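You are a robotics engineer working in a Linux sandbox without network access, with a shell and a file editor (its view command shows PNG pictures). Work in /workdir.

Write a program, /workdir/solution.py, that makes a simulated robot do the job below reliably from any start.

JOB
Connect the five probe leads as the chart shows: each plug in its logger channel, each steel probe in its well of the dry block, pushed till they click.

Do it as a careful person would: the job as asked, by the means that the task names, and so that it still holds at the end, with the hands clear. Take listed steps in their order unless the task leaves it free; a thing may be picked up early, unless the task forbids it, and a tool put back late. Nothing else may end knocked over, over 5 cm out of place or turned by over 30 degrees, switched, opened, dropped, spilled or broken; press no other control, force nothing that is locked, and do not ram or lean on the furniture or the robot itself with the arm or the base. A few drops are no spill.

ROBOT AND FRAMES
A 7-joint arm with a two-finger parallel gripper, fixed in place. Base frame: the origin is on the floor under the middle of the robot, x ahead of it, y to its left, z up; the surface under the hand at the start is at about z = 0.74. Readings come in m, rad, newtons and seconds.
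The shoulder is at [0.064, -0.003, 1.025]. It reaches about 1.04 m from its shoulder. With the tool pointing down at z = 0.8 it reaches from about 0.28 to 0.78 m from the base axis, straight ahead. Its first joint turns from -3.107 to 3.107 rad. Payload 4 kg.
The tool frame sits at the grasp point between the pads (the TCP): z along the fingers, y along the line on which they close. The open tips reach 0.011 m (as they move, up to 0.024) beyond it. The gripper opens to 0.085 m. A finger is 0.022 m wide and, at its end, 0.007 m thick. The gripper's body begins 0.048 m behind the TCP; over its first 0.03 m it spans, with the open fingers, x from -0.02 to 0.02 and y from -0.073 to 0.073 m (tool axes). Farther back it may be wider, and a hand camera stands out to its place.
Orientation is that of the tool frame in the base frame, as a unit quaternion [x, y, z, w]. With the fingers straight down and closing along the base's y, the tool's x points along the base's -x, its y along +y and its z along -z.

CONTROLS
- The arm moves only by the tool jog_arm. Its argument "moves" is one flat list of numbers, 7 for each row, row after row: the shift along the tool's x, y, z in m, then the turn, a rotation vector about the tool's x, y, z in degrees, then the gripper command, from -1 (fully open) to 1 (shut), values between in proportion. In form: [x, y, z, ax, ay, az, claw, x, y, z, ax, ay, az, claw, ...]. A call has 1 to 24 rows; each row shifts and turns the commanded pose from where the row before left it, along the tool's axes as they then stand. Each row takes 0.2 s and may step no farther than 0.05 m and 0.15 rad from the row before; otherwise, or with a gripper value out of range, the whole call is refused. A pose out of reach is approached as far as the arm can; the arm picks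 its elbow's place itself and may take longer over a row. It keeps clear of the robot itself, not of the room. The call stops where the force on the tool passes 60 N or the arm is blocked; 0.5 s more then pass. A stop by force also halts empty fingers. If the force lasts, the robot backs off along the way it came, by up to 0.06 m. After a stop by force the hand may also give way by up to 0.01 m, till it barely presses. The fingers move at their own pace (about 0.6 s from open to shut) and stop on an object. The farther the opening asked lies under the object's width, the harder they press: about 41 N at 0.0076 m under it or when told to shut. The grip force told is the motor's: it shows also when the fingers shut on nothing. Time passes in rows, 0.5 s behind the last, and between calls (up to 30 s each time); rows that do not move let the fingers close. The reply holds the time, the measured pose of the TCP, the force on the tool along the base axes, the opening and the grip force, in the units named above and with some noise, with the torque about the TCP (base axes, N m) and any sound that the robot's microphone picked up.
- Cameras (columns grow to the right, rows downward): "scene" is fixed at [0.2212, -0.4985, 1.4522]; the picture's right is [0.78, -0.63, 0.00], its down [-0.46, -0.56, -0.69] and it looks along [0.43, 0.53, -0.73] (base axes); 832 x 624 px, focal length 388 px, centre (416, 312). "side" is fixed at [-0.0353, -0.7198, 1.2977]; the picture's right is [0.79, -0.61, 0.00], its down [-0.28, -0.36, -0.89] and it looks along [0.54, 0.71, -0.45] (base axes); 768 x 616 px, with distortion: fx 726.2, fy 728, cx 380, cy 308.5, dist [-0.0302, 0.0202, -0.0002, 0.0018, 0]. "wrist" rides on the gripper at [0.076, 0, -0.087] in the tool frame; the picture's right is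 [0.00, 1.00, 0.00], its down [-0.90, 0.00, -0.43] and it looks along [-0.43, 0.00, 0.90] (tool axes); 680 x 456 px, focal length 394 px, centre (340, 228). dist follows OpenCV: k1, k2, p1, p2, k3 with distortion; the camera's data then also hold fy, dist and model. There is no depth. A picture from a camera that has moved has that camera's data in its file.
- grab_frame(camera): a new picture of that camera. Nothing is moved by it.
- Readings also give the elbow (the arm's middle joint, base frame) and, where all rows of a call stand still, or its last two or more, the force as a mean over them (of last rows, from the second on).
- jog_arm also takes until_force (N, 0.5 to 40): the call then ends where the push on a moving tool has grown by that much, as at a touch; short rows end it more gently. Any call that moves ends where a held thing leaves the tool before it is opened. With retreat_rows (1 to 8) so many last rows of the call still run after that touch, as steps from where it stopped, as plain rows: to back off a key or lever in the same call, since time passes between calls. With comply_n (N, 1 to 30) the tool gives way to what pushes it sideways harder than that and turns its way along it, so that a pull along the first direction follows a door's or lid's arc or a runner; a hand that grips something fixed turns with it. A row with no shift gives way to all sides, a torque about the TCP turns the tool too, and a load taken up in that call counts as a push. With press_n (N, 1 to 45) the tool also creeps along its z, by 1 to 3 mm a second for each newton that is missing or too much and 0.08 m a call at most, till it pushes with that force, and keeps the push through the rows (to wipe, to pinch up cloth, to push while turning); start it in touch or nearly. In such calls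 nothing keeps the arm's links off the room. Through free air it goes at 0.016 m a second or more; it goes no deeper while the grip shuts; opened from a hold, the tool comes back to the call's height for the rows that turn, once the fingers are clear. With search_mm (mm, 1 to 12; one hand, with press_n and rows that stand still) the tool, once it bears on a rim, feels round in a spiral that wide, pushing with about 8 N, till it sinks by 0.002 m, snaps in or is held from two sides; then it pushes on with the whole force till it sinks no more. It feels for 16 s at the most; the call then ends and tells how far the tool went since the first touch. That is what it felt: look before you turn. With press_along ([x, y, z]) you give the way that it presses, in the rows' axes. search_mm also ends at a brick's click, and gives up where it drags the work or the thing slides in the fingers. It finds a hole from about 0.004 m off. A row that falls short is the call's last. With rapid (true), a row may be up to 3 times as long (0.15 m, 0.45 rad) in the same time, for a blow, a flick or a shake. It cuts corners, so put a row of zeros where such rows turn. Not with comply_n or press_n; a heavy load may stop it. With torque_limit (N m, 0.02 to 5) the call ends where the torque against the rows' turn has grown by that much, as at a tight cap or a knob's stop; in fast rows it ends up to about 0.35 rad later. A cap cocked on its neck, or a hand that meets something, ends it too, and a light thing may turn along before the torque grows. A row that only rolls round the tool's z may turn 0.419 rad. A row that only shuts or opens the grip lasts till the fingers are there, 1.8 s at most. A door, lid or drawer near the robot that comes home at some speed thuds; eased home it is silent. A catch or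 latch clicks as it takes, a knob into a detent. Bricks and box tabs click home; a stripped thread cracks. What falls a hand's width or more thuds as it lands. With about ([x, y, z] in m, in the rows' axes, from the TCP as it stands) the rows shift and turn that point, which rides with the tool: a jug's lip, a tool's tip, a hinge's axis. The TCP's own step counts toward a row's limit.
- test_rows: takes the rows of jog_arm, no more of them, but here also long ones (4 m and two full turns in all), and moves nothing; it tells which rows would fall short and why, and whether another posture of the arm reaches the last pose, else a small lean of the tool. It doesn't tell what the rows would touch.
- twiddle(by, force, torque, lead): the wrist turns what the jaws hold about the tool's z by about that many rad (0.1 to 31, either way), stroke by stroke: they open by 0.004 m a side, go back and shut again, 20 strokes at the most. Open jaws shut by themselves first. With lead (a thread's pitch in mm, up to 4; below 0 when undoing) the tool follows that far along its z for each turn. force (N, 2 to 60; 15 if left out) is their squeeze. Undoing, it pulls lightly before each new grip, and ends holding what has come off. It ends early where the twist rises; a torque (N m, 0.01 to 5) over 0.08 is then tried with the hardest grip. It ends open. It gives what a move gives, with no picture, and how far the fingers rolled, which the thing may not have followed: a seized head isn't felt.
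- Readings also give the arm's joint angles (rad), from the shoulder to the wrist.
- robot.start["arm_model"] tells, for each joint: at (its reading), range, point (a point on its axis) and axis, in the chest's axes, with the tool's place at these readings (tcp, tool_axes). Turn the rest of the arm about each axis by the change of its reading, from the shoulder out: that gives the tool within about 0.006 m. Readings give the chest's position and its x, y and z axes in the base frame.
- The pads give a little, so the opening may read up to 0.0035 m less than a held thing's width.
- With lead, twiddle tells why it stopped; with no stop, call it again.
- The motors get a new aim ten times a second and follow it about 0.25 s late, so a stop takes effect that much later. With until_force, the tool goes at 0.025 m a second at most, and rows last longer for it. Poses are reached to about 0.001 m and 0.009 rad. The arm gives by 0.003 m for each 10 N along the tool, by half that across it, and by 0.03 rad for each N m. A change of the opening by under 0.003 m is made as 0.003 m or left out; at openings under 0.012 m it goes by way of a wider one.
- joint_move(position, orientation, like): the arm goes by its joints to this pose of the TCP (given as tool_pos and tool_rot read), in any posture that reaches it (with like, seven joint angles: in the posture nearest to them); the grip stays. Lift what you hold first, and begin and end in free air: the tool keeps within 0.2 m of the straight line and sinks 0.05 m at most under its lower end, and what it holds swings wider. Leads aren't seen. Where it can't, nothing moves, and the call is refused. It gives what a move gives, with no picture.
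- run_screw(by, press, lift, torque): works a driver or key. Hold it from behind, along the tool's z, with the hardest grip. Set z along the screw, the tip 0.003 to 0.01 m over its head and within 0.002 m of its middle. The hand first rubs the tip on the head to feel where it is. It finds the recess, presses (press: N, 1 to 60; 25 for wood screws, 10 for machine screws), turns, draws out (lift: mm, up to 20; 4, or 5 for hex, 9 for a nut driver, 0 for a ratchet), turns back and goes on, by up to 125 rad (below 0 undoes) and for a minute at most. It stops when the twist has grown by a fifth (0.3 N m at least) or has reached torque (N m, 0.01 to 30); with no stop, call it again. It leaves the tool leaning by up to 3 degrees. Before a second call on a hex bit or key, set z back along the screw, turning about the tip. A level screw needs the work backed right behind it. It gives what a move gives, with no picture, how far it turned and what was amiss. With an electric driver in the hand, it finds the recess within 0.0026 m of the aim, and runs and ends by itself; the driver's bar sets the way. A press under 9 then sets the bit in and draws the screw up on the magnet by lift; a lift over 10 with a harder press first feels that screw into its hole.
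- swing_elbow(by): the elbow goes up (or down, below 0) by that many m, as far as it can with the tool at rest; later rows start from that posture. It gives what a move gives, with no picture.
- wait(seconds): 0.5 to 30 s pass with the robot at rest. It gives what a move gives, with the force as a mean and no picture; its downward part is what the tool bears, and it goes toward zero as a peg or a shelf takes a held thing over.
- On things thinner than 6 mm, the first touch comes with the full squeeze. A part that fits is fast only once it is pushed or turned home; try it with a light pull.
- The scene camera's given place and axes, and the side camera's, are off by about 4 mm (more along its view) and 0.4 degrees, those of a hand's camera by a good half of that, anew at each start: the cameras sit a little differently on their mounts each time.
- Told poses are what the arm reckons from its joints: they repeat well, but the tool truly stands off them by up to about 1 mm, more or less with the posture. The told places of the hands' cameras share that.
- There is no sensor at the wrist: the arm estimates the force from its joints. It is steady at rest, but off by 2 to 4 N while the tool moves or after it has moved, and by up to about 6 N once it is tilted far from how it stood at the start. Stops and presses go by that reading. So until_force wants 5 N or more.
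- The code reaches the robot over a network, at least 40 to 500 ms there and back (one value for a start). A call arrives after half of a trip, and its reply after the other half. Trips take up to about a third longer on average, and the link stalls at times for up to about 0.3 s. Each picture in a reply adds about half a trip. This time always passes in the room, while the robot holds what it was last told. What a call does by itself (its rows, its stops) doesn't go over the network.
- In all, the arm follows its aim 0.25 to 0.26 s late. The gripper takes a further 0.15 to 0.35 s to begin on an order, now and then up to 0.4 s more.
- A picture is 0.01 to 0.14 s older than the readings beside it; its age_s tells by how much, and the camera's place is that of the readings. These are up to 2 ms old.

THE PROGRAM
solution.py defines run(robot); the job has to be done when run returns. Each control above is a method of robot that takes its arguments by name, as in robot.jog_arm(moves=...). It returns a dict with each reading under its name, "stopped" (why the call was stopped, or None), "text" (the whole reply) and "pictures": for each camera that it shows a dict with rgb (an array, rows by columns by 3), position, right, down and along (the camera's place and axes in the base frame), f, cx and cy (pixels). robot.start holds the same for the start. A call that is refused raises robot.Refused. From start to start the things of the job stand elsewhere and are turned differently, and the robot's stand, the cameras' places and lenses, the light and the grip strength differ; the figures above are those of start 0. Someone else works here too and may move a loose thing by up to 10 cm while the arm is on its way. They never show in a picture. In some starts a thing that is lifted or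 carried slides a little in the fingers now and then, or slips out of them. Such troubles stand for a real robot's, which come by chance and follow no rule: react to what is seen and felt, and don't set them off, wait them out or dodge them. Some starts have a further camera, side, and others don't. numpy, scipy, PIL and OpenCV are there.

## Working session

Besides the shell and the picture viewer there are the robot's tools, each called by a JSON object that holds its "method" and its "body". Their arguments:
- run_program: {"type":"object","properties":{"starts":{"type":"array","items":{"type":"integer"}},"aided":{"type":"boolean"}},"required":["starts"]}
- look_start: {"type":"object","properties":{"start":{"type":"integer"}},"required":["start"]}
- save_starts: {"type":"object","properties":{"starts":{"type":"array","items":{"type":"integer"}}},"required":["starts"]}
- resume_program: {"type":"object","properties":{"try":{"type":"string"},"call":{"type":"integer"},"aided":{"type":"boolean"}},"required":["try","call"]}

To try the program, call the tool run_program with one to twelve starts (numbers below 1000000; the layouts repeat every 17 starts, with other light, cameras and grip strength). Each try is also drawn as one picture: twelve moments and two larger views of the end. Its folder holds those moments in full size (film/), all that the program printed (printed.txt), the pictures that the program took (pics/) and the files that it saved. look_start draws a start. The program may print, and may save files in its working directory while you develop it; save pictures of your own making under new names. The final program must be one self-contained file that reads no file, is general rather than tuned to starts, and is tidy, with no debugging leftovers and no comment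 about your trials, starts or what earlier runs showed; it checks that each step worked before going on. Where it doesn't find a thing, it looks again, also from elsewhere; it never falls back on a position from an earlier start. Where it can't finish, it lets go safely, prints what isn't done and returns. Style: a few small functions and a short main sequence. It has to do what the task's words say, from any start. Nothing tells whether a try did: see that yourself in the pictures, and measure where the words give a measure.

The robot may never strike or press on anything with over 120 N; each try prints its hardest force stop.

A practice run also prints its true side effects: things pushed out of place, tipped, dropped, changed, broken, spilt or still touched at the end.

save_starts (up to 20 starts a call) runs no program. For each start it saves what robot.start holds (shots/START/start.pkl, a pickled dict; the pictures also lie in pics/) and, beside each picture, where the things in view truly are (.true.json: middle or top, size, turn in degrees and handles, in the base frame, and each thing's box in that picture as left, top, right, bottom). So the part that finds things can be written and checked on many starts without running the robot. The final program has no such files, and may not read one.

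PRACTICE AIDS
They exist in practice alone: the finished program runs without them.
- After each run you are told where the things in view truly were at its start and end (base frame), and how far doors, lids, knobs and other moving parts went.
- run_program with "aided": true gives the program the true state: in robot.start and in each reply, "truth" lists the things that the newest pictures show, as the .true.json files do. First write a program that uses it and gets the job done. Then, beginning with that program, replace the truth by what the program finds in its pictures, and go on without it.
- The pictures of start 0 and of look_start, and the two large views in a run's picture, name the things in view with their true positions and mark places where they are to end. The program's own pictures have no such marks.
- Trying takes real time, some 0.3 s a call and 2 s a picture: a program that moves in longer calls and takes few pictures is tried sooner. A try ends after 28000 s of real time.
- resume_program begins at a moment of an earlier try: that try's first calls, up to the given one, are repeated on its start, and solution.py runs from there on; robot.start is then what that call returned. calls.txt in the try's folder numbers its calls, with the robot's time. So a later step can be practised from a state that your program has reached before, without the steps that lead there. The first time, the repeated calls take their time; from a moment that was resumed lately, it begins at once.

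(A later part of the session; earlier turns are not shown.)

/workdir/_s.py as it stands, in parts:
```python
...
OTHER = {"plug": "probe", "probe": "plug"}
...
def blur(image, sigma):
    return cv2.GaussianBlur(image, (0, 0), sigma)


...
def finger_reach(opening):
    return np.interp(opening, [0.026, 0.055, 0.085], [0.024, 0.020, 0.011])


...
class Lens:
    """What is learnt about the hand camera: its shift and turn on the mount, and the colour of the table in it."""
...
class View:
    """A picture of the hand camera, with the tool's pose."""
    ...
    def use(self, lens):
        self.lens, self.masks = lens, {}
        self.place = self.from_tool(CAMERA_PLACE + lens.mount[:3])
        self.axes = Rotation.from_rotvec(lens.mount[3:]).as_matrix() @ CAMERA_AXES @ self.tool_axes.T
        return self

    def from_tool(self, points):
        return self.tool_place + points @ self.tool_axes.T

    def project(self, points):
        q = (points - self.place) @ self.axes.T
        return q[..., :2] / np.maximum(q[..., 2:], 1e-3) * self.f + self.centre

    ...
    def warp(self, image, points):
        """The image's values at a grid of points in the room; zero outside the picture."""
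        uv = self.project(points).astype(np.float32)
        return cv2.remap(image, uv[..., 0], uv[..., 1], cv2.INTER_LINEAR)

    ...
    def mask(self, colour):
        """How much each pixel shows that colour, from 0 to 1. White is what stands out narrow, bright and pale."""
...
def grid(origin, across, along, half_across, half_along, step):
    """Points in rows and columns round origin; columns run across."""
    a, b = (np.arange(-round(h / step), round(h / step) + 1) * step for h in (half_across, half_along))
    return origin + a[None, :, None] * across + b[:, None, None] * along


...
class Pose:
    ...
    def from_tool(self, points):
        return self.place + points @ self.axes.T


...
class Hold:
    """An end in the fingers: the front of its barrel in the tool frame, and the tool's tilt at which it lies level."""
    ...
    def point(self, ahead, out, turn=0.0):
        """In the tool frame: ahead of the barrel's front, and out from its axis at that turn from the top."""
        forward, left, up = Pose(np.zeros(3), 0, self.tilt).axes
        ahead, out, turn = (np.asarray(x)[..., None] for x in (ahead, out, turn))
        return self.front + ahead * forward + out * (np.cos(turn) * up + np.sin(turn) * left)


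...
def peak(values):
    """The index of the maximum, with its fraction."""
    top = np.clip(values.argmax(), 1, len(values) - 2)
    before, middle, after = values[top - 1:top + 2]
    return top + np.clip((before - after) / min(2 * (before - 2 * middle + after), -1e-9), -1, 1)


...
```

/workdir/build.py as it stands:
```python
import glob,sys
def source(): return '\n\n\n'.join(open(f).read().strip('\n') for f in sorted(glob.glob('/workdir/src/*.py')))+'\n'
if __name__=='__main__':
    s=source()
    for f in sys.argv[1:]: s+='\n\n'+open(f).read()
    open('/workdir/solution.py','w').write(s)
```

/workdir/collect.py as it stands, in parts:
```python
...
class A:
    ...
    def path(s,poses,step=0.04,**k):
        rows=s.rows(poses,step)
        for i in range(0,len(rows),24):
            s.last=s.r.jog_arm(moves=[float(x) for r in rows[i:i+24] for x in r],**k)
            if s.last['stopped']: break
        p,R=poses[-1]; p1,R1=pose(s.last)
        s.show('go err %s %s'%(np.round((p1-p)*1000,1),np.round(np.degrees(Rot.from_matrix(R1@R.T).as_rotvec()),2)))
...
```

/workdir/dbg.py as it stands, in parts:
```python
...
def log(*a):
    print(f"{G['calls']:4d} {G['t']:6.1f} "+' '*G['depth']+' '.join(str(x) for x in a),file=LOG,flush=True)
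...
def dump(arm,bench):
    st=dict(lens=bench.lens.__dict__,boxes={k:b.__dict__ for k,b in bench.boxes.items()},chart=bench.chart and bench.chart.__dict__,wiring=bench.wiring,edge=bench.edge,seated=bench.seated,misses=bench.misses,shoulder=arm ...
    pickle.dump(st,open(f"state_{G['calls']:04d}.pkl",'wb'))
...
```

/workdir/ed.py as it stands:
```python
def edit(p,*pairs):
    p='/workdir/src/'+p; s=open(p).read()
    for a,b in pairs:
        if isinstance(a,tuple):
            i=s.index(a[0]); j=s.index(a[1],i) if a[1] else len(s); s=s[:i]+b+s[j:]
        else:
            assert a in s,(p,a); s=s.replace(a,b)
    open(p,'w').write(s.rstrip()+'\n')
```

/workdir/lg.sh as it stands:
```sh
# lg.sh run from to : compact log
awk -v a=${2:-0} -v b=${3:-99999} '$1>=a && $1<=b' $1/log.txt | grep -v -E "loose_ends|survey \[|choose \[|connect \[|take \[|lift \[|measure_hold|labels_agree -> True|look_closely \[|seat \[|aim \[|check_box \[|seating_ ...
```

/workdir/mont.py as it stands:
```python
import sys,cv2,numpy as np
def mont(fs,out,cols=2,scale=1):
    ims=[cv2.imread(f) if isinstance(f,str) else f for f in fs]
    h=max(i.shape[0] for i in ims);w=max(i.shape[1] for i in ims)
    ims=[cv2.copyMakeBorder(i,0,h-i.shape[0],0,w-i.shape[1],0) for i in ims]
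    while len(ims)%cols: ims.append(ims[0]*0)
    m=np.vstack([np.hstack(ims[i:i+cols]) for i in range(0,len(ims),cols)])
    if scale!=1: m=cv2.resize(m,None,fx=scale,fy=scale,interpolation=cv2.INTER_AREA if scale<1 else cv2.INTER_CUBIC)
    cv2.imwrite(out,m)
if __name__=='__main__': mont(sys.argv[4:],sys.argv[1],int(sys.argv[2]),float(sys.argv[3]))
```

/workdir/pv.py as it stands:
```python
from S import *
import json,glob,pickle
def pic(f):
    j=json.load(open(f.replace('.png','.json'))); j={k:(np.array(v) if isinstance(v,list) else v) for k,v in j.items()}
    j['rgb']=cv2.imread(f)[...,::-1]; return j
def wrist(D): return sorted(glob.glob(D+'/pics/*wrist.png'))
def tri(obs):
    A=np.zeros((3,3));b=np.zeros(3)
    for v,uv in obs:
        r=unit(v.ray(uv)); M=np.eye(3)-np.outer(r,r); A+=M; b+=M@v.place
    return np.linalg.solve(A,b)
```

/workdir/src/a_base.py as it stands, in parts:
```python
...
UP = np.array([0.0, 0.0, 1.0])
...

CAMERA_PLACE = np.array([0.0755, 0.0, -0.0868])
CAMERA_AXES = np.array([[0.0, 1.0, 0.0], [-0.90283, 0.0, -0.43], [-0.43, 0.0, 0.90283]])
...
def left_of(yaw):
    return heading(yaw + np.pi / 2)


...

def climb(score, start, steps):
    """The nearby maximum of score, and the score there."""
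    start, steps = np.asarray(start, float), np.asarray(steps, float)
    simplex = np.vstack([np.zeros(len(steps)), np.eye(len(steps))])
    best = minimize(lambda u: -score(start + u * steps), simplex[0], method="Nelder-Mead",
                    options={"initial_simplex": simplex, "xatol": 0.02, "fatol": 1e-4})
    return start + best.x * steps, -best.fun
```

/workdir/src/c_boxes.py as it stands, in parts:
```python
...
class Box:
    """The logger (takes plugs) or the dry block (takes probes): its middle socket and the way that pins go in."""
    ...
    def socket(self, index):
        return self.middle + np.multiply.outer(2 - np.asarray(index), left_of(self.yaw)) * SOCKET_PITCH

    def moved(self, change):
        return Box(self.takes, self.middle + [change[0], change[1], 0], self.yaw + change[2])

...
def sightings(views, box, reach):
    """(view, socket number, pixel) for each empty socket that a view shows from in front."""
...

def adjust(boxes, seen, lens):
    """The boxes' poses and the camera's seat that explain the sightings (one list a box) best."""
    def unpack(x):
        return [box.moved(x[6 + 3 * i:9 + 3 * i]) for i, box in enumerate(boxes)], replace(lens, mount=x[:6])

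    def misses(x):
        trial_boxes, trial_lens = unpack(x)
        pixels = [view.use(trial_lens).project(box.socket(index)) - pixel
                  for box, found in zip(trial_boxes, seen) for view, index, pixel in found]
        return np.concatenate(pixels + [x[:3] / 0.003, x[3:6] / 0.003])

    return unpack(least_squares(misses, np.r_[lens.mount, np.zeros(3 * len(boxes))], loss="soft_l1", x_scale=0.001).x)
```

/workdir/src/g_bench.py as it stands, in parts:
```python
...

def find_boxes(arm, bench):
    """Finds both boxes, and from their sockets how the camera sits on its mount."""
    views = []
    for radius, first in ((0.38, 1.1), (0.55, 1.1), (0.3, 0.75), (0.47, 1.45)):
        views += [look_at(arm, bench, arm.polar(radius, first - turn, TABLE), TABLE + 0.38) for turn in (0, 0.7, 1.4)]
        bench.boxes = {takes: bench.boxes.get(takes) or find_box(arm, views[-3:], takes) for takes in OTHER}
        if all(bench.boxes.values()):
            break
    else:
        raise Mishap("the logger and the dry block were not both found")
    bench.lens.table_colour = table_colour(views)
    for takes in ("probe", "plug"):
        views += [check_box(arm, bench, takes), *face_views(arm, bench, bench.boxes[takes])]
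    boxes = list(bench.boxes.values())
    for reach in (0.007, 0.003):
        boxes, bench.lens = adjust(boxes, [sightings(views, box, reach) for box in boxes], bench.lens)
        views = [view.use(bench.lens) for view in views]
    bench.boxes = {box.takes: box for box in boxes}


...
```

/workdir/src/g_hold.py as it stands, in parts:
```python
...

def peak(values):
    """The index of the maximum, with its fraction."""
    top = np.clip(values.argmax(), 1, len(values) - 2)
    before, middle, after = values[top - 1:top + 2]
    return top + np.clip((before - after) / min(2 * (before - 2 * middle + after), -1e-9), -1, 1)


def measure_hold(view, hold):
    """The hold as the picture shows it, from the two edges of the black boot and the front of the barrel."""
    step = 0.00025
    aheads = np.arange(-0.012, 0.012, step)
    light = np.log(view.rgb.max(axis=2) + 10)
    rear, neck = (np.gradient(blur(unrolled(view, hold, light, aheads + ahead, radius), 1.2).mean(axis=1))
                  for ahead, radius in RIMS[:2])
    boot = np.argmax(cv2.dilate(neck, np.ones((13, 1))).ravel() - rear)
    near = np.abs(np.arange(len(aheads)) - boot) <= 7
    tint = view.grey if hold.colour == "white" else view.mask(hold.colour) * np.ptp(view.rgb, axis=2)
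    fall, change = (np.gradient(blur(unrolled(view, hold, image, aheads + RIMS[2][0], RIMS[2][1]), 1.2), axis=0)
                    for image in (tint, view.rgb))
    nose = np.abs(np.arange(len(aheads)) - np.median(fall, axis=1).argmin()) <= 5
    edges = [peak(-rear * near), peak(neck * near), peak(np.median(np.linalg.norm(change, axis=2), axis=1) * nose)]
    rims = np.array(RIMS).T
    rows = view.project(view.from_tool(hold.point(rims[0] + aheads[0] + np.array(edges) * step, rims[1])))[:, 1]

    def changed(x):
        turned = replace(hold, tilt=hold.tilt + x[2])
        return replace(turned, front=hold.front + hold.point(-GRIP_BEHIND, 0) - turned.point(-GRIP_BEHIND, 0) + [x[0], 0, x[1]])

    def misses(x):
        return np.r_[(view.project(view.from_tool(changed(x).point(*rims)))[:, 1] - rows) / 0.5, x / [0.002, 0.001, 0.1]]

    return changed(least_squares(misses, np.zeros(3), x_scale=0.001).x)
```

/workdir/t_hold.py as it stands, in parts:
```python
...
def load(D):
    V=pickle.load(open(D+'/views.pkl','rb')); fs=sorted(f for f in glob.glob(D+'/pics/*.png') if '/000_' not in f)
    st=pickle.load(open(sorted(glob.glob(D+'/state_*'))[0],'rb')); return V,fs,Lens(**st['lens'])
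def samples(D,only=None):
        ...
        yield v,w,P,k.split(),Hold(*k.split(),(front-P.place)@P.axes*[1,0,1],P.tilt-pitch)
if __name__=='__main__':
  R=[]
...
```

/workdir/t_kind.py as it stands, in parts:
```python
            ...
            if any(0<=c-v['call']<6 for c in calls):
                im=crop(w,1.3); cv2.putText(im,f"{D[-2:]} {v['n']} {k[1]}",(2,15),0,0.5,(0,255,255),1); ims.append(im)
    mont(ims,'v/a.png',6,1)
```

View /workdir/v/a.png

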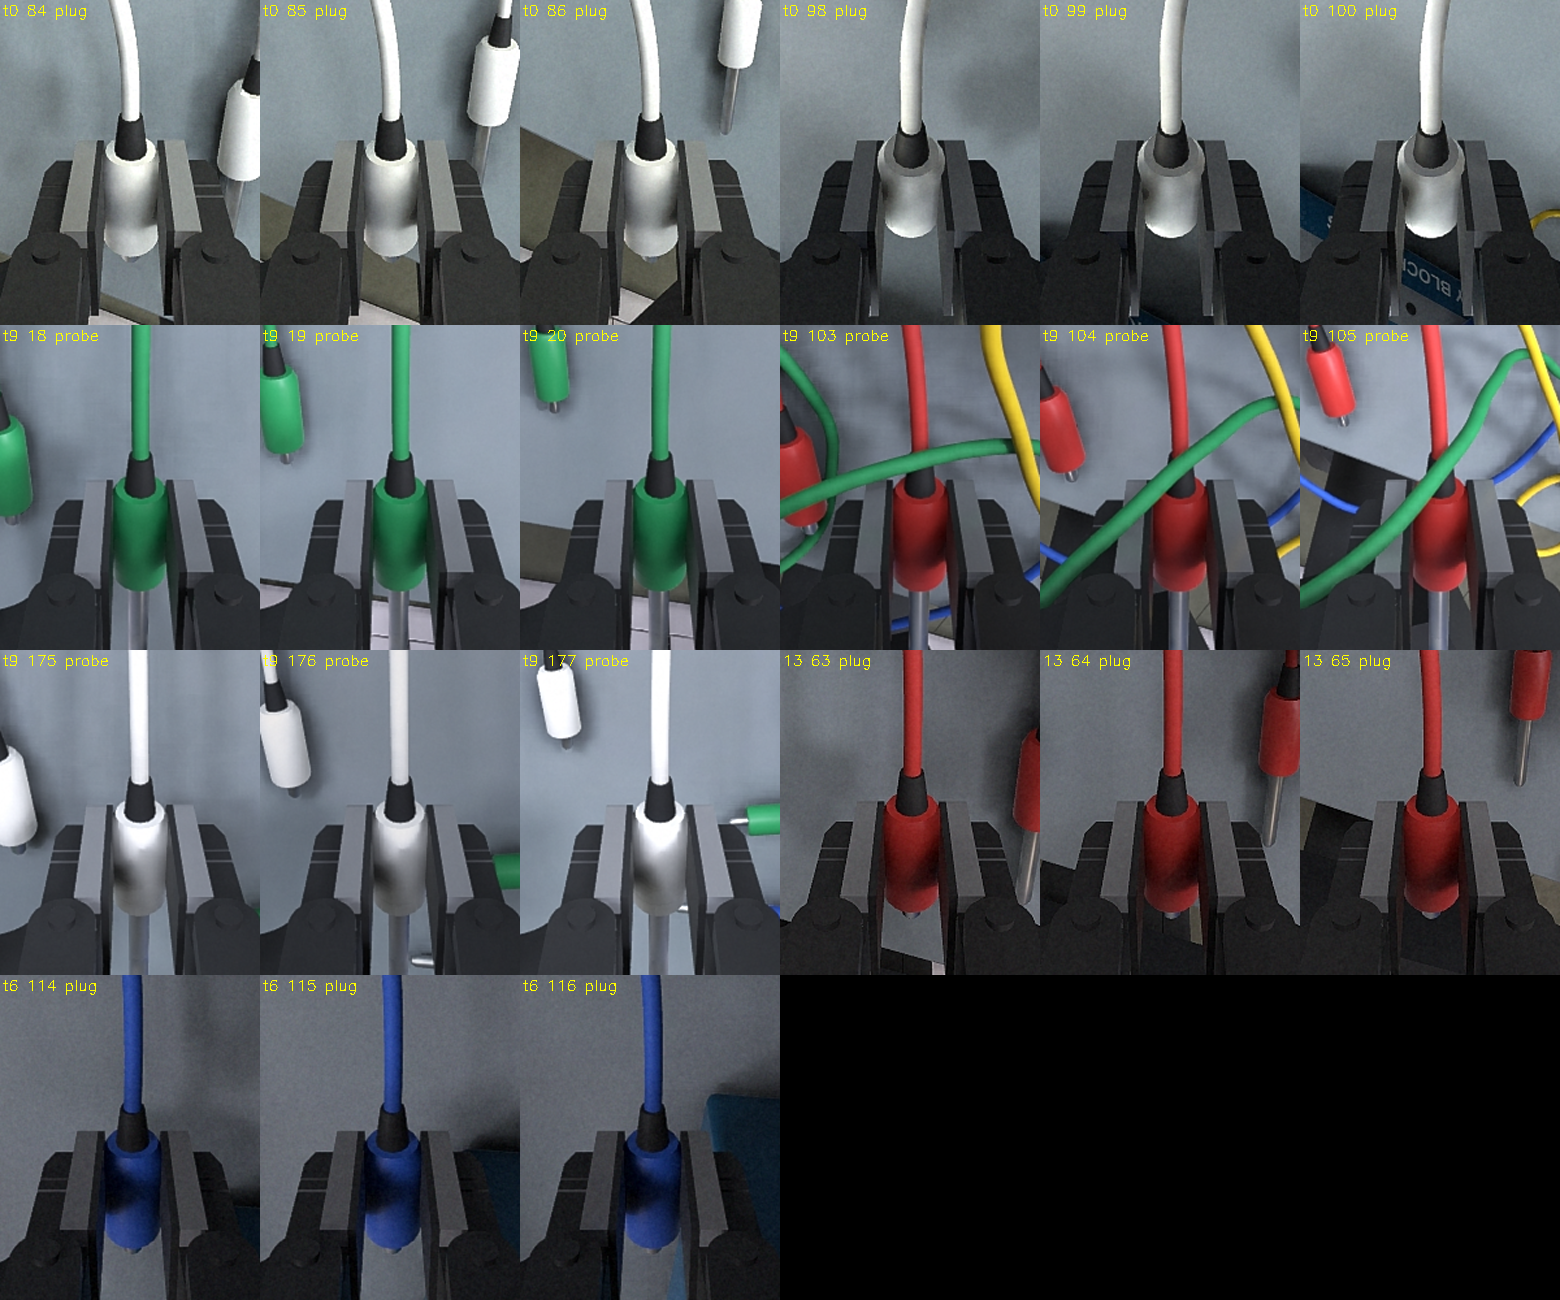

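```bash
cd /workdir; cat S.py | head -5; cat > t_kind2.py <<'E'
from t_hold import *
from mont import mont
ims=[]
for D in sorted(glob.glob('runs/018_start*')):
    try: V,fs,lens=load(D)
    except Exception: continue
    n=0
    for v,w,P,k,T in samples(D,'lift'):
        if k[1]=='probe':
            s=3; im=cv2.resize(np.uint8(w.rgb[200:456,290:390,::-1]),None,fx=s,fy=s,interpolation=cv2.INTER_CUBIC)
            for a in (0.016,0.03):
              for o in (-0.003,0.003,-0.0054,0.0054):
                u=(w.project(w.from_tool(T.point(a,o,np.pi/2)))-[290,200]+0.5)*s
                cv2.circle(im,tuple(np.int32(u)),2,(0,255,255),-1)
            for a in (-0.03,0):
              for o in (-0.007,0.007):
                u=(w.project(w.from_tool(T.point(a,o,np.pi/2)))-[290,200]+0.5)*s
                cv2.circle(im,tuple(np.int32(u)),2,(255,0,255),-1)
            cv2.putText(im,f"{D[-2:]} {v['n']}",(2,15),0,0.5,(0,255,255),1); ims.append(im); print(D,lens.mount.round(4)); break
mont(ims,'v/a.png',6,0.9)
E
python3 t_kind2.py
```

```text
from build import source
open('/workdir/_s.py','w').write(source())
from _s import *
np.set_printoptions(precision=4,suppress=True,linewidth=200)
runs/018_start0 [-0.0005  0.0011 -0.0014  0.0032 -0.0001 -0.0009]
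runs/018_start1 [ 0.0014 -0.002  -0.0012 -0.0013  0.0015  0.001 ]
runs/018_start11 [ 0.0024  0.0016  0.0004  0.0036 -0.0014 -0.0018]
runs/018_start13 [-0.0003 -0.0006  0.0002 -0.0002  0.0002  0.0003]
runs/018_start14 [-0.004  -0.0003  0.0036  0.0002  0.0038  0.0003]
runs/018_start15 [-0.0008 -0.0006 -0.0033  0.0029 -0.0016 -0.    ]
runs/018_start16 [ 0.0016 -0.0007  0.0005 -0.0002  0.001  -0.0022]
runs/018_start3 [-0.0023  0.0018  0.0001 -0.0021  0.0025 -0.0052]
runs/018_start6 [ 0.0001 -0.0003  0.0024 -0.0001  0.0001  0.0008]
runs/018_start7 [-0.0016 -0.0006  0.0038 -0.0007 -0.0032 -0.0002]
runs/018_start9 [ 0.0024 -0.0012 -0.0022 -0.0025 -0.0056 -0.    ]
```

View /workdir/v/a.png

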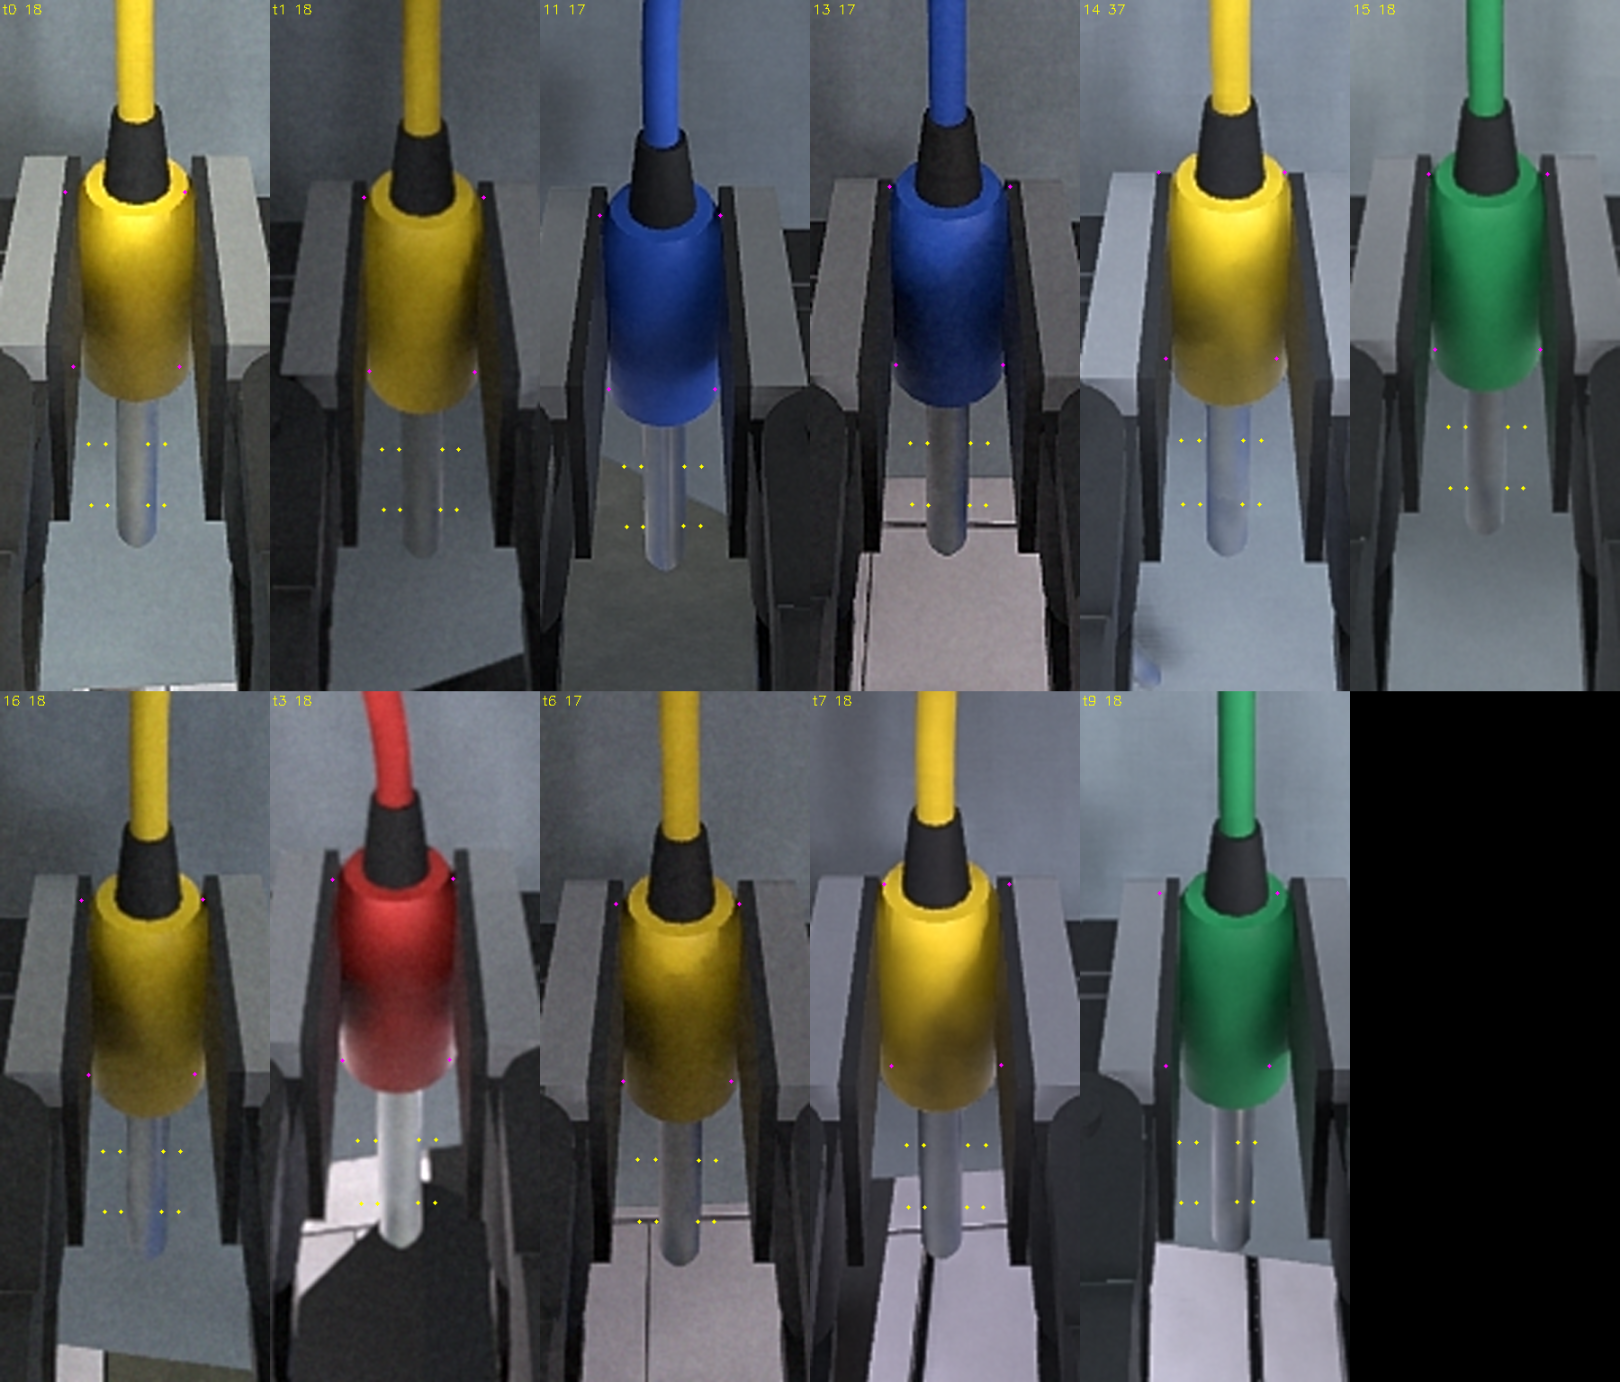

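```bash
cd /workdir; for s in 0 1 3 6 7 9 11 13 14 15 16; do echo "== $s: " $(awk '/ seat \[/{if(n!="")printf "%s:%d(%s) ",k,n,e; n=0; k=substr($5,1,2) substr($6,2,1); e=""; for(i=1;i<=NF;i++) if($i~/H\(/){k=substr($i,3,1) substr($(i+1),2,1)}} / enter \[/{n++} /TRUE/{if(n==0){gsub(/[\[\]]/," "); for(i=1;i<=NF;i++) if($i=="true-est") e=$(i+3)}} END{printf "%s:%d(%s)",k,n,e}' runs/018_start$s/log.txt); done; W=200 bash lg.sh runs/018_start0 56 75
```

```text
== 0:  yr:7(0.5) bl:1(0.8) br:5(2.5) yl:1(-0.3) yr:5(0.6) wr:1(1.7) wr:1(0.2) gl:1(-1.1) gr:2(1.6) wr:7(1.) wr:5(1.5) wl:1(0.8)
== 1:  yr:1(0.2) yl:1(0.2) bl:1(0.5) br:1(-0.2) wr:1(-0.1) wl:1(0.5) gl:1(0.5) gr:1(0.1) rl:1(0.3) rr:1(-0.2)
== 3:  rr:1(0.8) rl:1(0.2) gr:1(1.6) gl:1(0.6) yl:1(-0.2) yr:1(0.2) wr:1(-0.3) wl:1(0.5) br:1(0.6)
== 6:  yr:1(-0.7) yl:1(0.2) gl:1(0.2) gr:1(0.9) rl:1(-0.1) rr:1(-0.1) wr:1(-0.) br:1(0.3) bl:1(1.4) br:1(0.2)
== 7:  yr:1(-0.) yl:1(0.3) bl:1(0.3) br:1(0.2) rr:1(0.5) rl:1(0.1) wr:1(1.4) wl:1(0.4) gl:1(0.3) gr:3(0.8)
== 9:  gl:0(0.6) bl:1(0.1) yr:3(1.3) yl:1(-0.6) rl:0(-0.7) rl:1(0.8) rr:5(-0.2) wl:0(-1.9) wl:0()
== 11:  br:1(0.7) bl:1(0.6) rl:1(0.2) rr:1(1.5) wr:1(0.6) wl:1(1.1) gl:1(-0.1) gr:1(1.8) yr:1(-0.1) yl:1(0.2)
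== 13:  br:1(-0.1) bl:1(-0.2) gl:1(0.2) gr:1(1.1) rr:1(-0.4) rr:1(-0.6) rl:1(-0.5) wr:1(-0.5)
== 14:  rl:1(-0.3) rr:1(0.4) yr:1(0.4) yl:1(-0.2) bl:1(-1.5) br:1(1.4) wr:1(-1.) wl:3(0.4) gr:1(0.7) gl:1(-0.1)
== 15:  gr:1(0.3) gl:1(0.1) rl:1(0.6) rr:1(-0.1) yr:1(0.2) yl:1(0.3) br:1(0.8) bl:1(1.) wr:1(-0.7) wl:1(0.2)
== 16:  yr:1(0.7) yl:1(0.5) br:1(0.3) bl:1(0.2) gl:1(0.8) gr:1(0.7) wl:1(0.6) wr:1(0.2) rl:1(0.5) rr:4(0.9)
 56 102.1 . SWIVEL [0.876, 0.15, 1.792, 0.894, -0.216, 1.85, 0.675] [0.3822, -0.2077, 1.3592]
 58 113.0 . SWIVEL [0.436, 0.241, 1.7, 0.841, -0.62, 1.948, -1.936] [0.4077, -0.2109, 1.3604]
 62 121.2 scene 21 seat
 63 121.2 view 22 P([ 0.3766 -0.019 0.916 ] y-6.26 t0.14 r-0.01) q3,7 1.792 -1.969
 63 121.2 aim -> [0.4391 0.0035 0.782 ]
 66 126.4 view 23 P([ 0.3622 -0.0004 0.8015] y-6.25 t0.14 r0.10) q3,7 1.342 -1.557
 66 126.4 TRUE probe tip true-est [-0.1 -0.4 0.5] pitch true 0.0 est 0.1 dyaw 0.1
 66 126.4 line_up -> P([0.4161 0.0009 0.8015] y-6.26 t0.13 r0.10)
 66 126.4 enter [ P([0.4161 0.0009 0.8015] y-6.26 t0.13 r0.10) 0.0400]
 67 127.7 . [-45.6 0.4 -0.5] F [-0.4 -0.9 -0.2] M [ 0.08 -0.17 -0.01] op 0.0148 {'until_force': 9} []
 68 128.5 . [-45. -0.4 0.6] F [-0.3 -0.9 0.7] M [ 0.18 -0.01 0. ] op 0.0148 {} []
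 69 129.3 . [-44.8 -0.4 -0.4] F [-1.2 -0.5 1.3] M [ 0.09 -0.1 0. ] op 0.0148 {} []
 70 131.4 . [-34.8 -1.1 -0.2] F [ 0.2 -1.7 0.6] M [0.28 0.08 0.1 ] op 0.0143 {'until_force': 6} ["UNTIL row 8
 70 131.4 enter -> False
 72 133.0 view 24 P([0.3622 0.0013 0.8018] y-6.25 t0.14 r0.10) q3,7 1.337 -1.567
 72 133.0 TRUE probe tip true-est [-0.2 -0.1 1. ] pitch true 0.0 est -0.6 dyaw -0.6
 72 133.0 line_up -> P([0.4159 0.0009 0.8013] y-6.26 t0.14 r0.10)
 72 133.0 enter [ P([0.4159 0.0009 0.7993] y-6.26 t0.14 r0.10) 0.0400]
 73 134.4 . [-46.7 -1.1 -0.2] F [-0.5 -0.6 0.7] M [-0.09 0.07 0.04] op 0.0143 {'until_force': 9} []
 74 135.2 . [-44.5 0.5 -0. ] F [-0.6 -0.3 1. ] M [-0.08 0.03 0.02] op 0.0143 {} []
 75 136.0 . [-45. 0.1 -0. ] F [-0.8 -0.1 0.4] M [-0.07 0.05 0. ] op 0.0143 {} []
```

```bash
cd /workdir; ls runs | tr '\n' ' '; cat > t_sym.py <<'E'
from t_hold import *
def symmetry(views,opening):
    """lateral place of the fingers' plane of symmetry, in the tool frame, as the lens reckons"""
    out=[]
    tip=finger_reach(opening)
    ys=np.arange(-300,301)*0.0002
    pts=np.stack(np.broadcast_arrays(0.011,ys[None,:],np.linspace(tip-0.036,tip-0.002,40)[:,None]),axis=-1)
    for w in views:
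        im=w.warp(np.log(w.grey+20),w.from_tool(pts))
        e=np.abs(np.gradient(blur(im,1),axis=1))
        out.append(e)
    e=np.median(out,axis=0).mean(axis=0)*(np.abs(np.abs(ys)-opening/2-0.002)<0.008)
    c=np.convolve(e,e)
    return (peak(c)-600)*0.0001
def barrel_y(w,T):
    ys=np.arange(-60,61)*0.0002
    pts=w.from_tool(T.point(np.arange(-0.024,-0.004,0.001)[:,None],ys,np.pi/2))
    m=np.clip(w.warp(w.mask(T.colour)*np.ptp(w.rgb,axis=2),pts).mean(axis=0),0,None); m=m/m.max()
    i=np.where(m>0.3)[0]
    l=(T.point(0,1,np.pi/2)-T.point(0,0))[1]
    return l*(ys[i[0]]+ys[i[-1]])/2
for D in sorted(glob.glob('runs/018_start*')):
    try: V,fs,lens=load(D)
    except Exception: continue
    op=[v for v in V if v['opening']>0.08][:8]; mid=[v for v in V if 0.02<v['opening']<0.03][:6]
    W=lambda vs:[View(pic(fs[v['n']-1]),lens,v['opening']) for v in vs]
    S=[x for x in samples(D,'line_up') if x[3][0]!='white'][:6]
    print(D[-7:],'open %.2f'%(1000*symmetry(W(op),0.085)),'half %.2f'%(1000*symmetry(W(mid),0.024)),'held %.2f'%(1000*symmetry([s[1] for s in S],0.014)),'barrel',np.round([1000*barrel_y(s[1],s[4]) for s in S],1))
E
python3 t_sym.py
```

```text
002_start0 003_start15 004_start0 005_start0 006_start0 007_start0 008_start1 008_start2 008_start3 008_start4 008_start5 008_start6 009_start0 009_start10 009_start11 009_start12 009_start13 009_start14 009_start15 009_start16 009_start7 009_start8 009_start9 010_start4 011_start4 012_start4 013_start4 014_start4 015_start28 016_start4 017_start0 017_start1 017_start10 017_start13 017_start2 017_start3 017_start4 017_start5 017_start7 017_start8 018_start0 018_start1 018_start11 018_start12 018_start13 018_start14 018_start15 018_start16 018_start3 018_start6 018_start7 018_start9 _start0 open 1.41 half 1.30 held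 1.29 barrel [1.6 1.6 1.6 1.6 1.5 1.6]
_start1 open -0.03 half -0.06 held -0.05 barrel [0.1 0.2 0.1 0.3 0.1 0.1]
start11 open 0.19 half 0.21 held 0.21 barrel [0.2 0.1 0.3 0.1 0.1 0.2]
start13 open -0.15 half -0.12 held -0.11 barrel [-0.2 -0.1  0.  -0.1  0.   0. ]
start14 open 0.84 half 0.93 held 0.94 barrel [1.2 1.1 1.2 1.1 1.5 1.3]
start15 open -0.27 half -0.28 held -0.28 barrel [-0.1 -0.1  0.   0.1  0.  -0.1]
start16 open 0.84 half 0.79 held 0.78 barrel [1.1 1.  1.1 1.  1.  0.7]
_start3 open 0.34 half 0.39 held 0.39 barrel [0.2 0.4 0.4 0.5 0.4 0.3]
_start6 open 0.41 half 0.38 held 0.38 barrel [0.6 0.7 0.8 0.4 0.7 0.7]
_start7 open -1.07 half -0.99 held -0.99 barrel [-0.9 -1.  -1.  -1.  -1.2 -1. ]
_start9 open 2.14 half 2.03 held 2.01 barrel [2.5 2.4 2.4 2.3 2.5 2.4]
```

```bash
cd /workdir; ls shots | tr '\n' ' '; python3 - <<'E'
import glob,pickle,numpy as np
from scipy.spatial.transform import Rotation
for f in sorted(glob.glob('shots/*/start.pkl')):
    s=pickle.load(open(f,'rb')); p=s['pictures']['wrist']; R=Rotation.from_quat(s['tool_rot']).as_matrix()
    print(f.split('/')[1],((np.array(p['position'])-s['tool_pos'])@R).round(4),(np.array(p['along'])@R).round(3),p['f'],p['rgb'].shape,[k for k in p if k not in('rgb','position','right','down','along','f','cx','cy','age_s')],s['opening'])
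E
```

```text
0 1 10 11 12 13 14 15 16 2 3 4 5 6 7 8 9 0 [ 0.0753  0.0003 -0.0869] [-0.429 -0.     0.903] 393.8 (456, 680, 3) [] 0.0853
1 [ 0.0757  0.0001 -0.0869] [-0.43   0.002  0.903] 393.8 (456, 680, 3) [] 0.0851
10 [ 0.0759  0.0004 -0.0871] [-0.429  0.     0.903] 393.8 (456, 680, 3) [] 0.0851
11 [ 0.075  -0.0002 -0.087 ] [-0.429 -0.     0.904] 393.8 (456, 680, 3) [] 0.0851
12 [ 0.0756 -0.0008 -0.087 ] [-0.431  0.001  0.903] 393.8 (456, 680, 3) [] 0.0853
13 [ 0.0755 -0.0002 -0.0869] [-0.43   0.     0.903] 393.8 (456, 680, 3) [] 0.0851
14 [ 0.0754  0.0003 -0.087 ] [-0.431  0.     0.902] 393.8 (456, 680, 3) [] 0.0853
15 [ 0.0757 -0.0004 -0.087 ] [-0.43  -0.003  0.903] 393.8 (456, 680, 3) [] 0.0852
16 [ 0.0761  0.0001 -0.0869] [-0.43   0.     0.903] 393.8 (456, 680, 3) [] 0.0851
2 [ 0.0752  0.0004 -0.0871] [-0.43   0.     0.903] 393.8 (456, 680, 3) [] 0.0852
3 [ 0.0752  0.0001 -0.0871] [-0.43  -0.001  0.903] 393.8 (456, 680, 3) [] 0.085
4 [ 0.0758 -0.0001 -0.087 ] [-0.43   0.001  0.903] 393.8 (456, 680, 3) [] 0.0851
5 [ 0.0758  0.     -0.087 ] [-0.431  0.     0.902] 393.8 (456, 680, 3) [] 0.0852
6 [ 0.0759  0.0004 -0.0869] [-0.431 -0.     0.902] 393.8 (456, 680, 3) [] 0.0853
7 [ 0.0764  0.0002 -0.0868] [-0.431 -0.001  0.902] 393.8 (456, 680, 3) [] 0.0851
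8 [ 0.0754  0.0001 -0.0867] [-0.43   0.     0.903] 393.8 (456, 680, 3) [] 0.085
9 [ 0.0757  0.0003 -0.0867] [-0.432  0.     0.902] 393.8 (456, 680, 3) [] 0.0852
```

```bash
cd /workdir; python3 - <<'E'
from ed import edit
edit('c_boxes.py',(("def adjust(",None),'''def finger_column(views):
    """The column of the hand camera's pictures in which FINGERS_MIDDLE shows: the fingers are mirror images about it."""
    view, step = views[0], 0.0002
    points = view.from_tool(grid(FINGERS_MIDDLE, left_of(0), UP, 0.06, 0.016, step))
    edges = np.median([np.abs(np.gradient(blur(view.warp(np.log(v.grey + 20), points), 1), axis=1)) for v in views], axis=0)
    edges = edges.mean(axis=0) * (np.abs(np.abs(np.arange(-300, 301) * step) - view.opening / 2 - 0.002) < 0.008)
    return view.project(view.from_tool(FINGERS_MIDDLE + left_of(0) * (peak(np.convolve(edges, edges)) - 600) * step / 2))[0]


def adjust(boxes, seen, views, lens):
    """The boxes' poses and the camera's seat that best explain the sightings (one list a box) and the fingers."""
    def unpack(x):
        return [box.moved(x[6 + 3 * i:9 + 3 * i]) for i, box in enumerate(boxes)], replace(lens, mount=x[:6])

    def misses(x):
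        trial_boxes, trial_lens = unpack(x)
        pixels = [view.use(trial_lens).project(box.socket(index)) - pixel
                  for box, found in zip(trial_boxes, seen) for view, index, pixel in found]
        fingers = views[0].use(trial_lens).project(views[0].from_tool(FINGERS_MIDDLE))[:1] - column
        return np.concatenate(pixels + [5 * fingers, x[:3] / 0.003, x[3:6] / 0.003])

    column = finger_column(views)
    return unpack(least_squares(misses, np.r_[lens.mount, np.zeros(3 * len(boxes))], loss="soft_l1", x_scale=0.001).x)
'''))
edit('g_bench.py',("[sightings(views, box, reach) for box in boxes], bench.lens)","[sightings(views, box, reach) for box in boxes], views, bench.lens)"))
edit('a_base.py',("CAMERA_PLACE =","FINGERS_MIDDLE = np.array([0.011, 0.0, -0.008])\nCAMERA_PLACE ="),
 ("def climb(",'''def peak(values):
    """The index of the maximum, with its fraction."""
    top = np.clip(values.argmax(), 1, len(values) - 2)
    before, middle, after = values[top - 1:top + 2]
    return top + np.clip((before - after) / min(2 * (before - 2 * middle + after), -1e-9), -1, 1)


def climb('''))
edit('g_hold.py',(("def peak(","def measure_hold"),""))
E
cat > t_cal.py <<'E'
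from t_hold import *
import os
def recal(D):
    f=D+'/lens2.pkl'
    if os.path.exists(f): return Lens(**pickle.load(open(f,'rb')))
    V,fs,lens=load(D); st=pickle.load(open(sorted(glob.glob(D+'/state_*'))[0],'rb'))
    views=[View(pic(fs[v['n']-1]),lens,v['opening']) for v in V if 'find_boxes' in v['stack']]
    boxes=[Box(**b) for b in st['boxes'].values()]; l=lens
    for reach in (0.007,0.003):
        boxes,l=adjust(boxes,[sightings(views,b,reach) for b in boxes],views,l); views=[v.use(l) for v in views]
    print(D,len(views),(lens.mount*1000).round(1),(l.mount*1000).round(1))
    pickle.dump(l.__dict__,open(f,'wb')); return l
if __name__=='__main__':
    for D in sorted(glob.glob('runs/01[78]_start*')):
        try: recal(D)
        except Exception as e: print(D,repr(e))
E
python3 t_cal.py
```

```text
runs/017_start0 9 [-0.3  1.1 -1.3  3.8 -0.2 -0.9] [-0.5 -0.1 -1.3  3.1  0.  -3.2]
runs/017_start1 9 [ 1.  -2.1 -1.4 -2.3  1.1  0.7] [ 1.  -2.  -1.4 -2.3  1.1  0.9]
runs/017_start10 9 [ 0.6  0.6 -3.9 -0.4 -2.4 -2.1] [ 0.3 -0.2 -3.8 -0.6 -1.7 -4.2]
runs/017_start13 12 [ 0.  -0.8  0.5  0.1 -1.3  0.4] [ 0.5 -0.9  0.3 -0.4 -3.2  2. ]
runs/017_start2 9 [ 2.8 -1.8 -1.1 -2.6 -5.1 -0.1] [ 2.6 -2.7 -1.  -2.8 -4.8 -1.7]
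runs/017_start3 9 [-1.8  2.5  0.2 -1.8  2.  -3.5] [-2.1  1.4  0.2 -1.8  2.2 -5.6]
runs/017_start4 9 [ 1.2  2.9  3.4  0.2  2.  -0.2] [1.2 3.  3.4 0.2 2.  0. ]
runs/017_start5 9 [-0.8  0.8  0.4 -1.  -0.6  0.6] [-0.6  1.4  0.4 -0.9 -0.8  1.7]
runs/017_start7 FileNotFoundError(2, 'No such file or directory')
runs/017_start8 10 [ 0.9  0.7 -3.5  2.7 -0.4  1.4] [ 0.7  0.2 -3.6  2.8 -0.1  0.3]
runs/018_start0 9 [-0.5  1.1 -1.4  3.2 -0.1 -0.9] [-0.7 -0.1 -1.4  2.5  0.1 -3.2]
runs/018_start1 9 [ 1.4 -2.  -1.2 -1.3  1.5  1. ] [ 1.4 -2.  -1.2 -1.3  1.5  1. ]
runs/018_start11 9 [ 2.4  1.6  0.4  3.6 -1.4 -1.8] [ 2.4  1.4  0.4  3.6 -1.4 -2.1]
runs/018_start12 IndexError('list index out of range')
runs/018_start13 9 [-0.3 -0.6  0.2 -0.2  0.2  0.3] [-0.3 -0.4  0.2 -0.2  0.2  0.5]
runs/018_start14 9 [-4.  -0.3  3.6  0.2  3.8  0.3] [-4.2 -1.1  3.7  0.2  3.8 -1. ]
runs/018_start15 9 [-0.8 -0.6 -3.3  2.9 -1.6 -0. ] [-0.7 -0.3 -3.3  2.9 -1.8  0.5]
runs/018_start16 9 [ 1.6 -0.7  0.5 -0.2  1.  -2.2] [ 1.4 -1.4  0.5 -0.2  1.  -3.5]
runs/018_start3 9 [-2.3  1.8  0.1 -2.1  2.5 -5.2] [-2.3  1.4  0.1 -2.1  2.5 -5.8]
runs/018_start6 9 [ 0.1 -0.3  2.4 -0.1  0.1  0.8] [ 0.  -0.7  2.5 -0.1  0.2  0.1]
runs/018_start7 9 [-1.6 -0.6  3.8 -0.7 -3.2 -0.2] [-1.3  0.4  3.8 -0.8 -3.5  1.7]
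runs/018_start9 9 [ 2.4 -1.2 -2.2 -2.5 -5.6 -0. ] [ 1.9 -3.1 -2.3 -2.4 -5.5 -3.4]
```

```bash
cd /workdir; cat > t_kind3.py <<'E'
from t_cal import *
data=[]
for D in sorted(glob.glob('runs/01[78]_start*')):
    try: l=recal(D)
    except Exception: continue
    for v,w,P,k,T in samples(D):
        w.use(l); st=' '.join(v['stack'])
        st='lift' if ('lift' in st or 'pick_up' in st) else 'aim' if 'aim' in st else 'line'
        H=Hold(*k,np.array([-0.0198,0,0.0223]),0.14 if st!='lift' else P.tilt)
        if np.linalg.norm(T.front-H.front)>0.008: continue
        pts=w.from_tool(H.point(np.arange(0.0,0.05,0.0005)[:,None],np.arange(-22,23)*0.0003,np.pi/2))
        data.append(dict(D=D[5:],n=v['n'],call=v['call'],st=st,kind=k[1],col=k[0],im=w.warp(w.rgb,pts),pitch=np.degrees(H.tilt-T.tilt)))
pickle.dump(data,open('kind.pkl','wb')); print(len(data))
E
python3 t_kind3.py; cat > t_kind4.py <<'E'
from S import *
import pickle
from mont import mont
data=pickle.load(open('kind.pkl','rb'))
def score(im,off=60):
    light=np.log(im[32:64]+off)
    edges=np.linalg.norm(np.median(light[:,3:]-light[:,:-3],axis=0),axis=1)
    c=20.5
    return min(edges[9:14].max(),edges[29:33].max())
if __name__=='__main__':
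  ims=[]
  for st in ('lift','aim','line'):
    for kind in OTHER:
        r=sorted([(round(float(score(d['im'])),3),i) for i,d in enumerate(data) if d['st']==st and d['kind']==kind],reverse=kind=='plug')
        print(st,kind,len(r),[x[0] for x in r[:14]],r[len(r)//2][0])
        for s,i in r[:16]:
            im=np.uint8(np.clip(cv2.resize(data[i]['im'][...,::-1],None,fx=2,fy=2)*1.4,0,255)); cv2.putText(im,str(s),(0,12),0,0.4,(0,255,255),1); ims.append(im)
  mont(ims,'v/a.png',16,1)
E
python3 t_kind4.py
```

```text
727
lift plug 144 [0.099, 0.031, 0.029, 0.028, 0.024, 0.022, 0.022, 0.022, 0.021, 0.02, 0.019, 0.019, 0.019, 0.018] 0.009
lift probe 139 [0.037, 0.04, 0.042, 0.042, 0.051, 0.055, 0.056, 0.058, 0.059, 0.06, 0.061, 0.061, 0.065, 0.065] 0.2
aim plug 100 [0.928, 0.843, 0.781, 0.645, 0.637, 0.611, 0.606, 0.545, 0.537, 0.537, 0.536, 0.534, 0.532, 0.528] 0.267
aim probe 97 [0.071, 0.075, 0.081, 0.123, 0.15, 0.159, 0.165, 0.179, 0.201, 0.206, 0.208, 0.213, 0.233, 0.235] 0.447
line plug 114 [0.079, 0.063, 0.063, 0.057, 0.056, 0.055, 0.055, 0.053, 0.049, 0.046, 0.045, 0.045, 0.044, 0.043] 0.02
line probe 133 [0.031, 0.114, 0.12, 0.164, 0.177, 0.22, 0.252, 0.256, 0.263, 0.27, 0.289, 0.297, 0.298, 0.301] 0.497
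```

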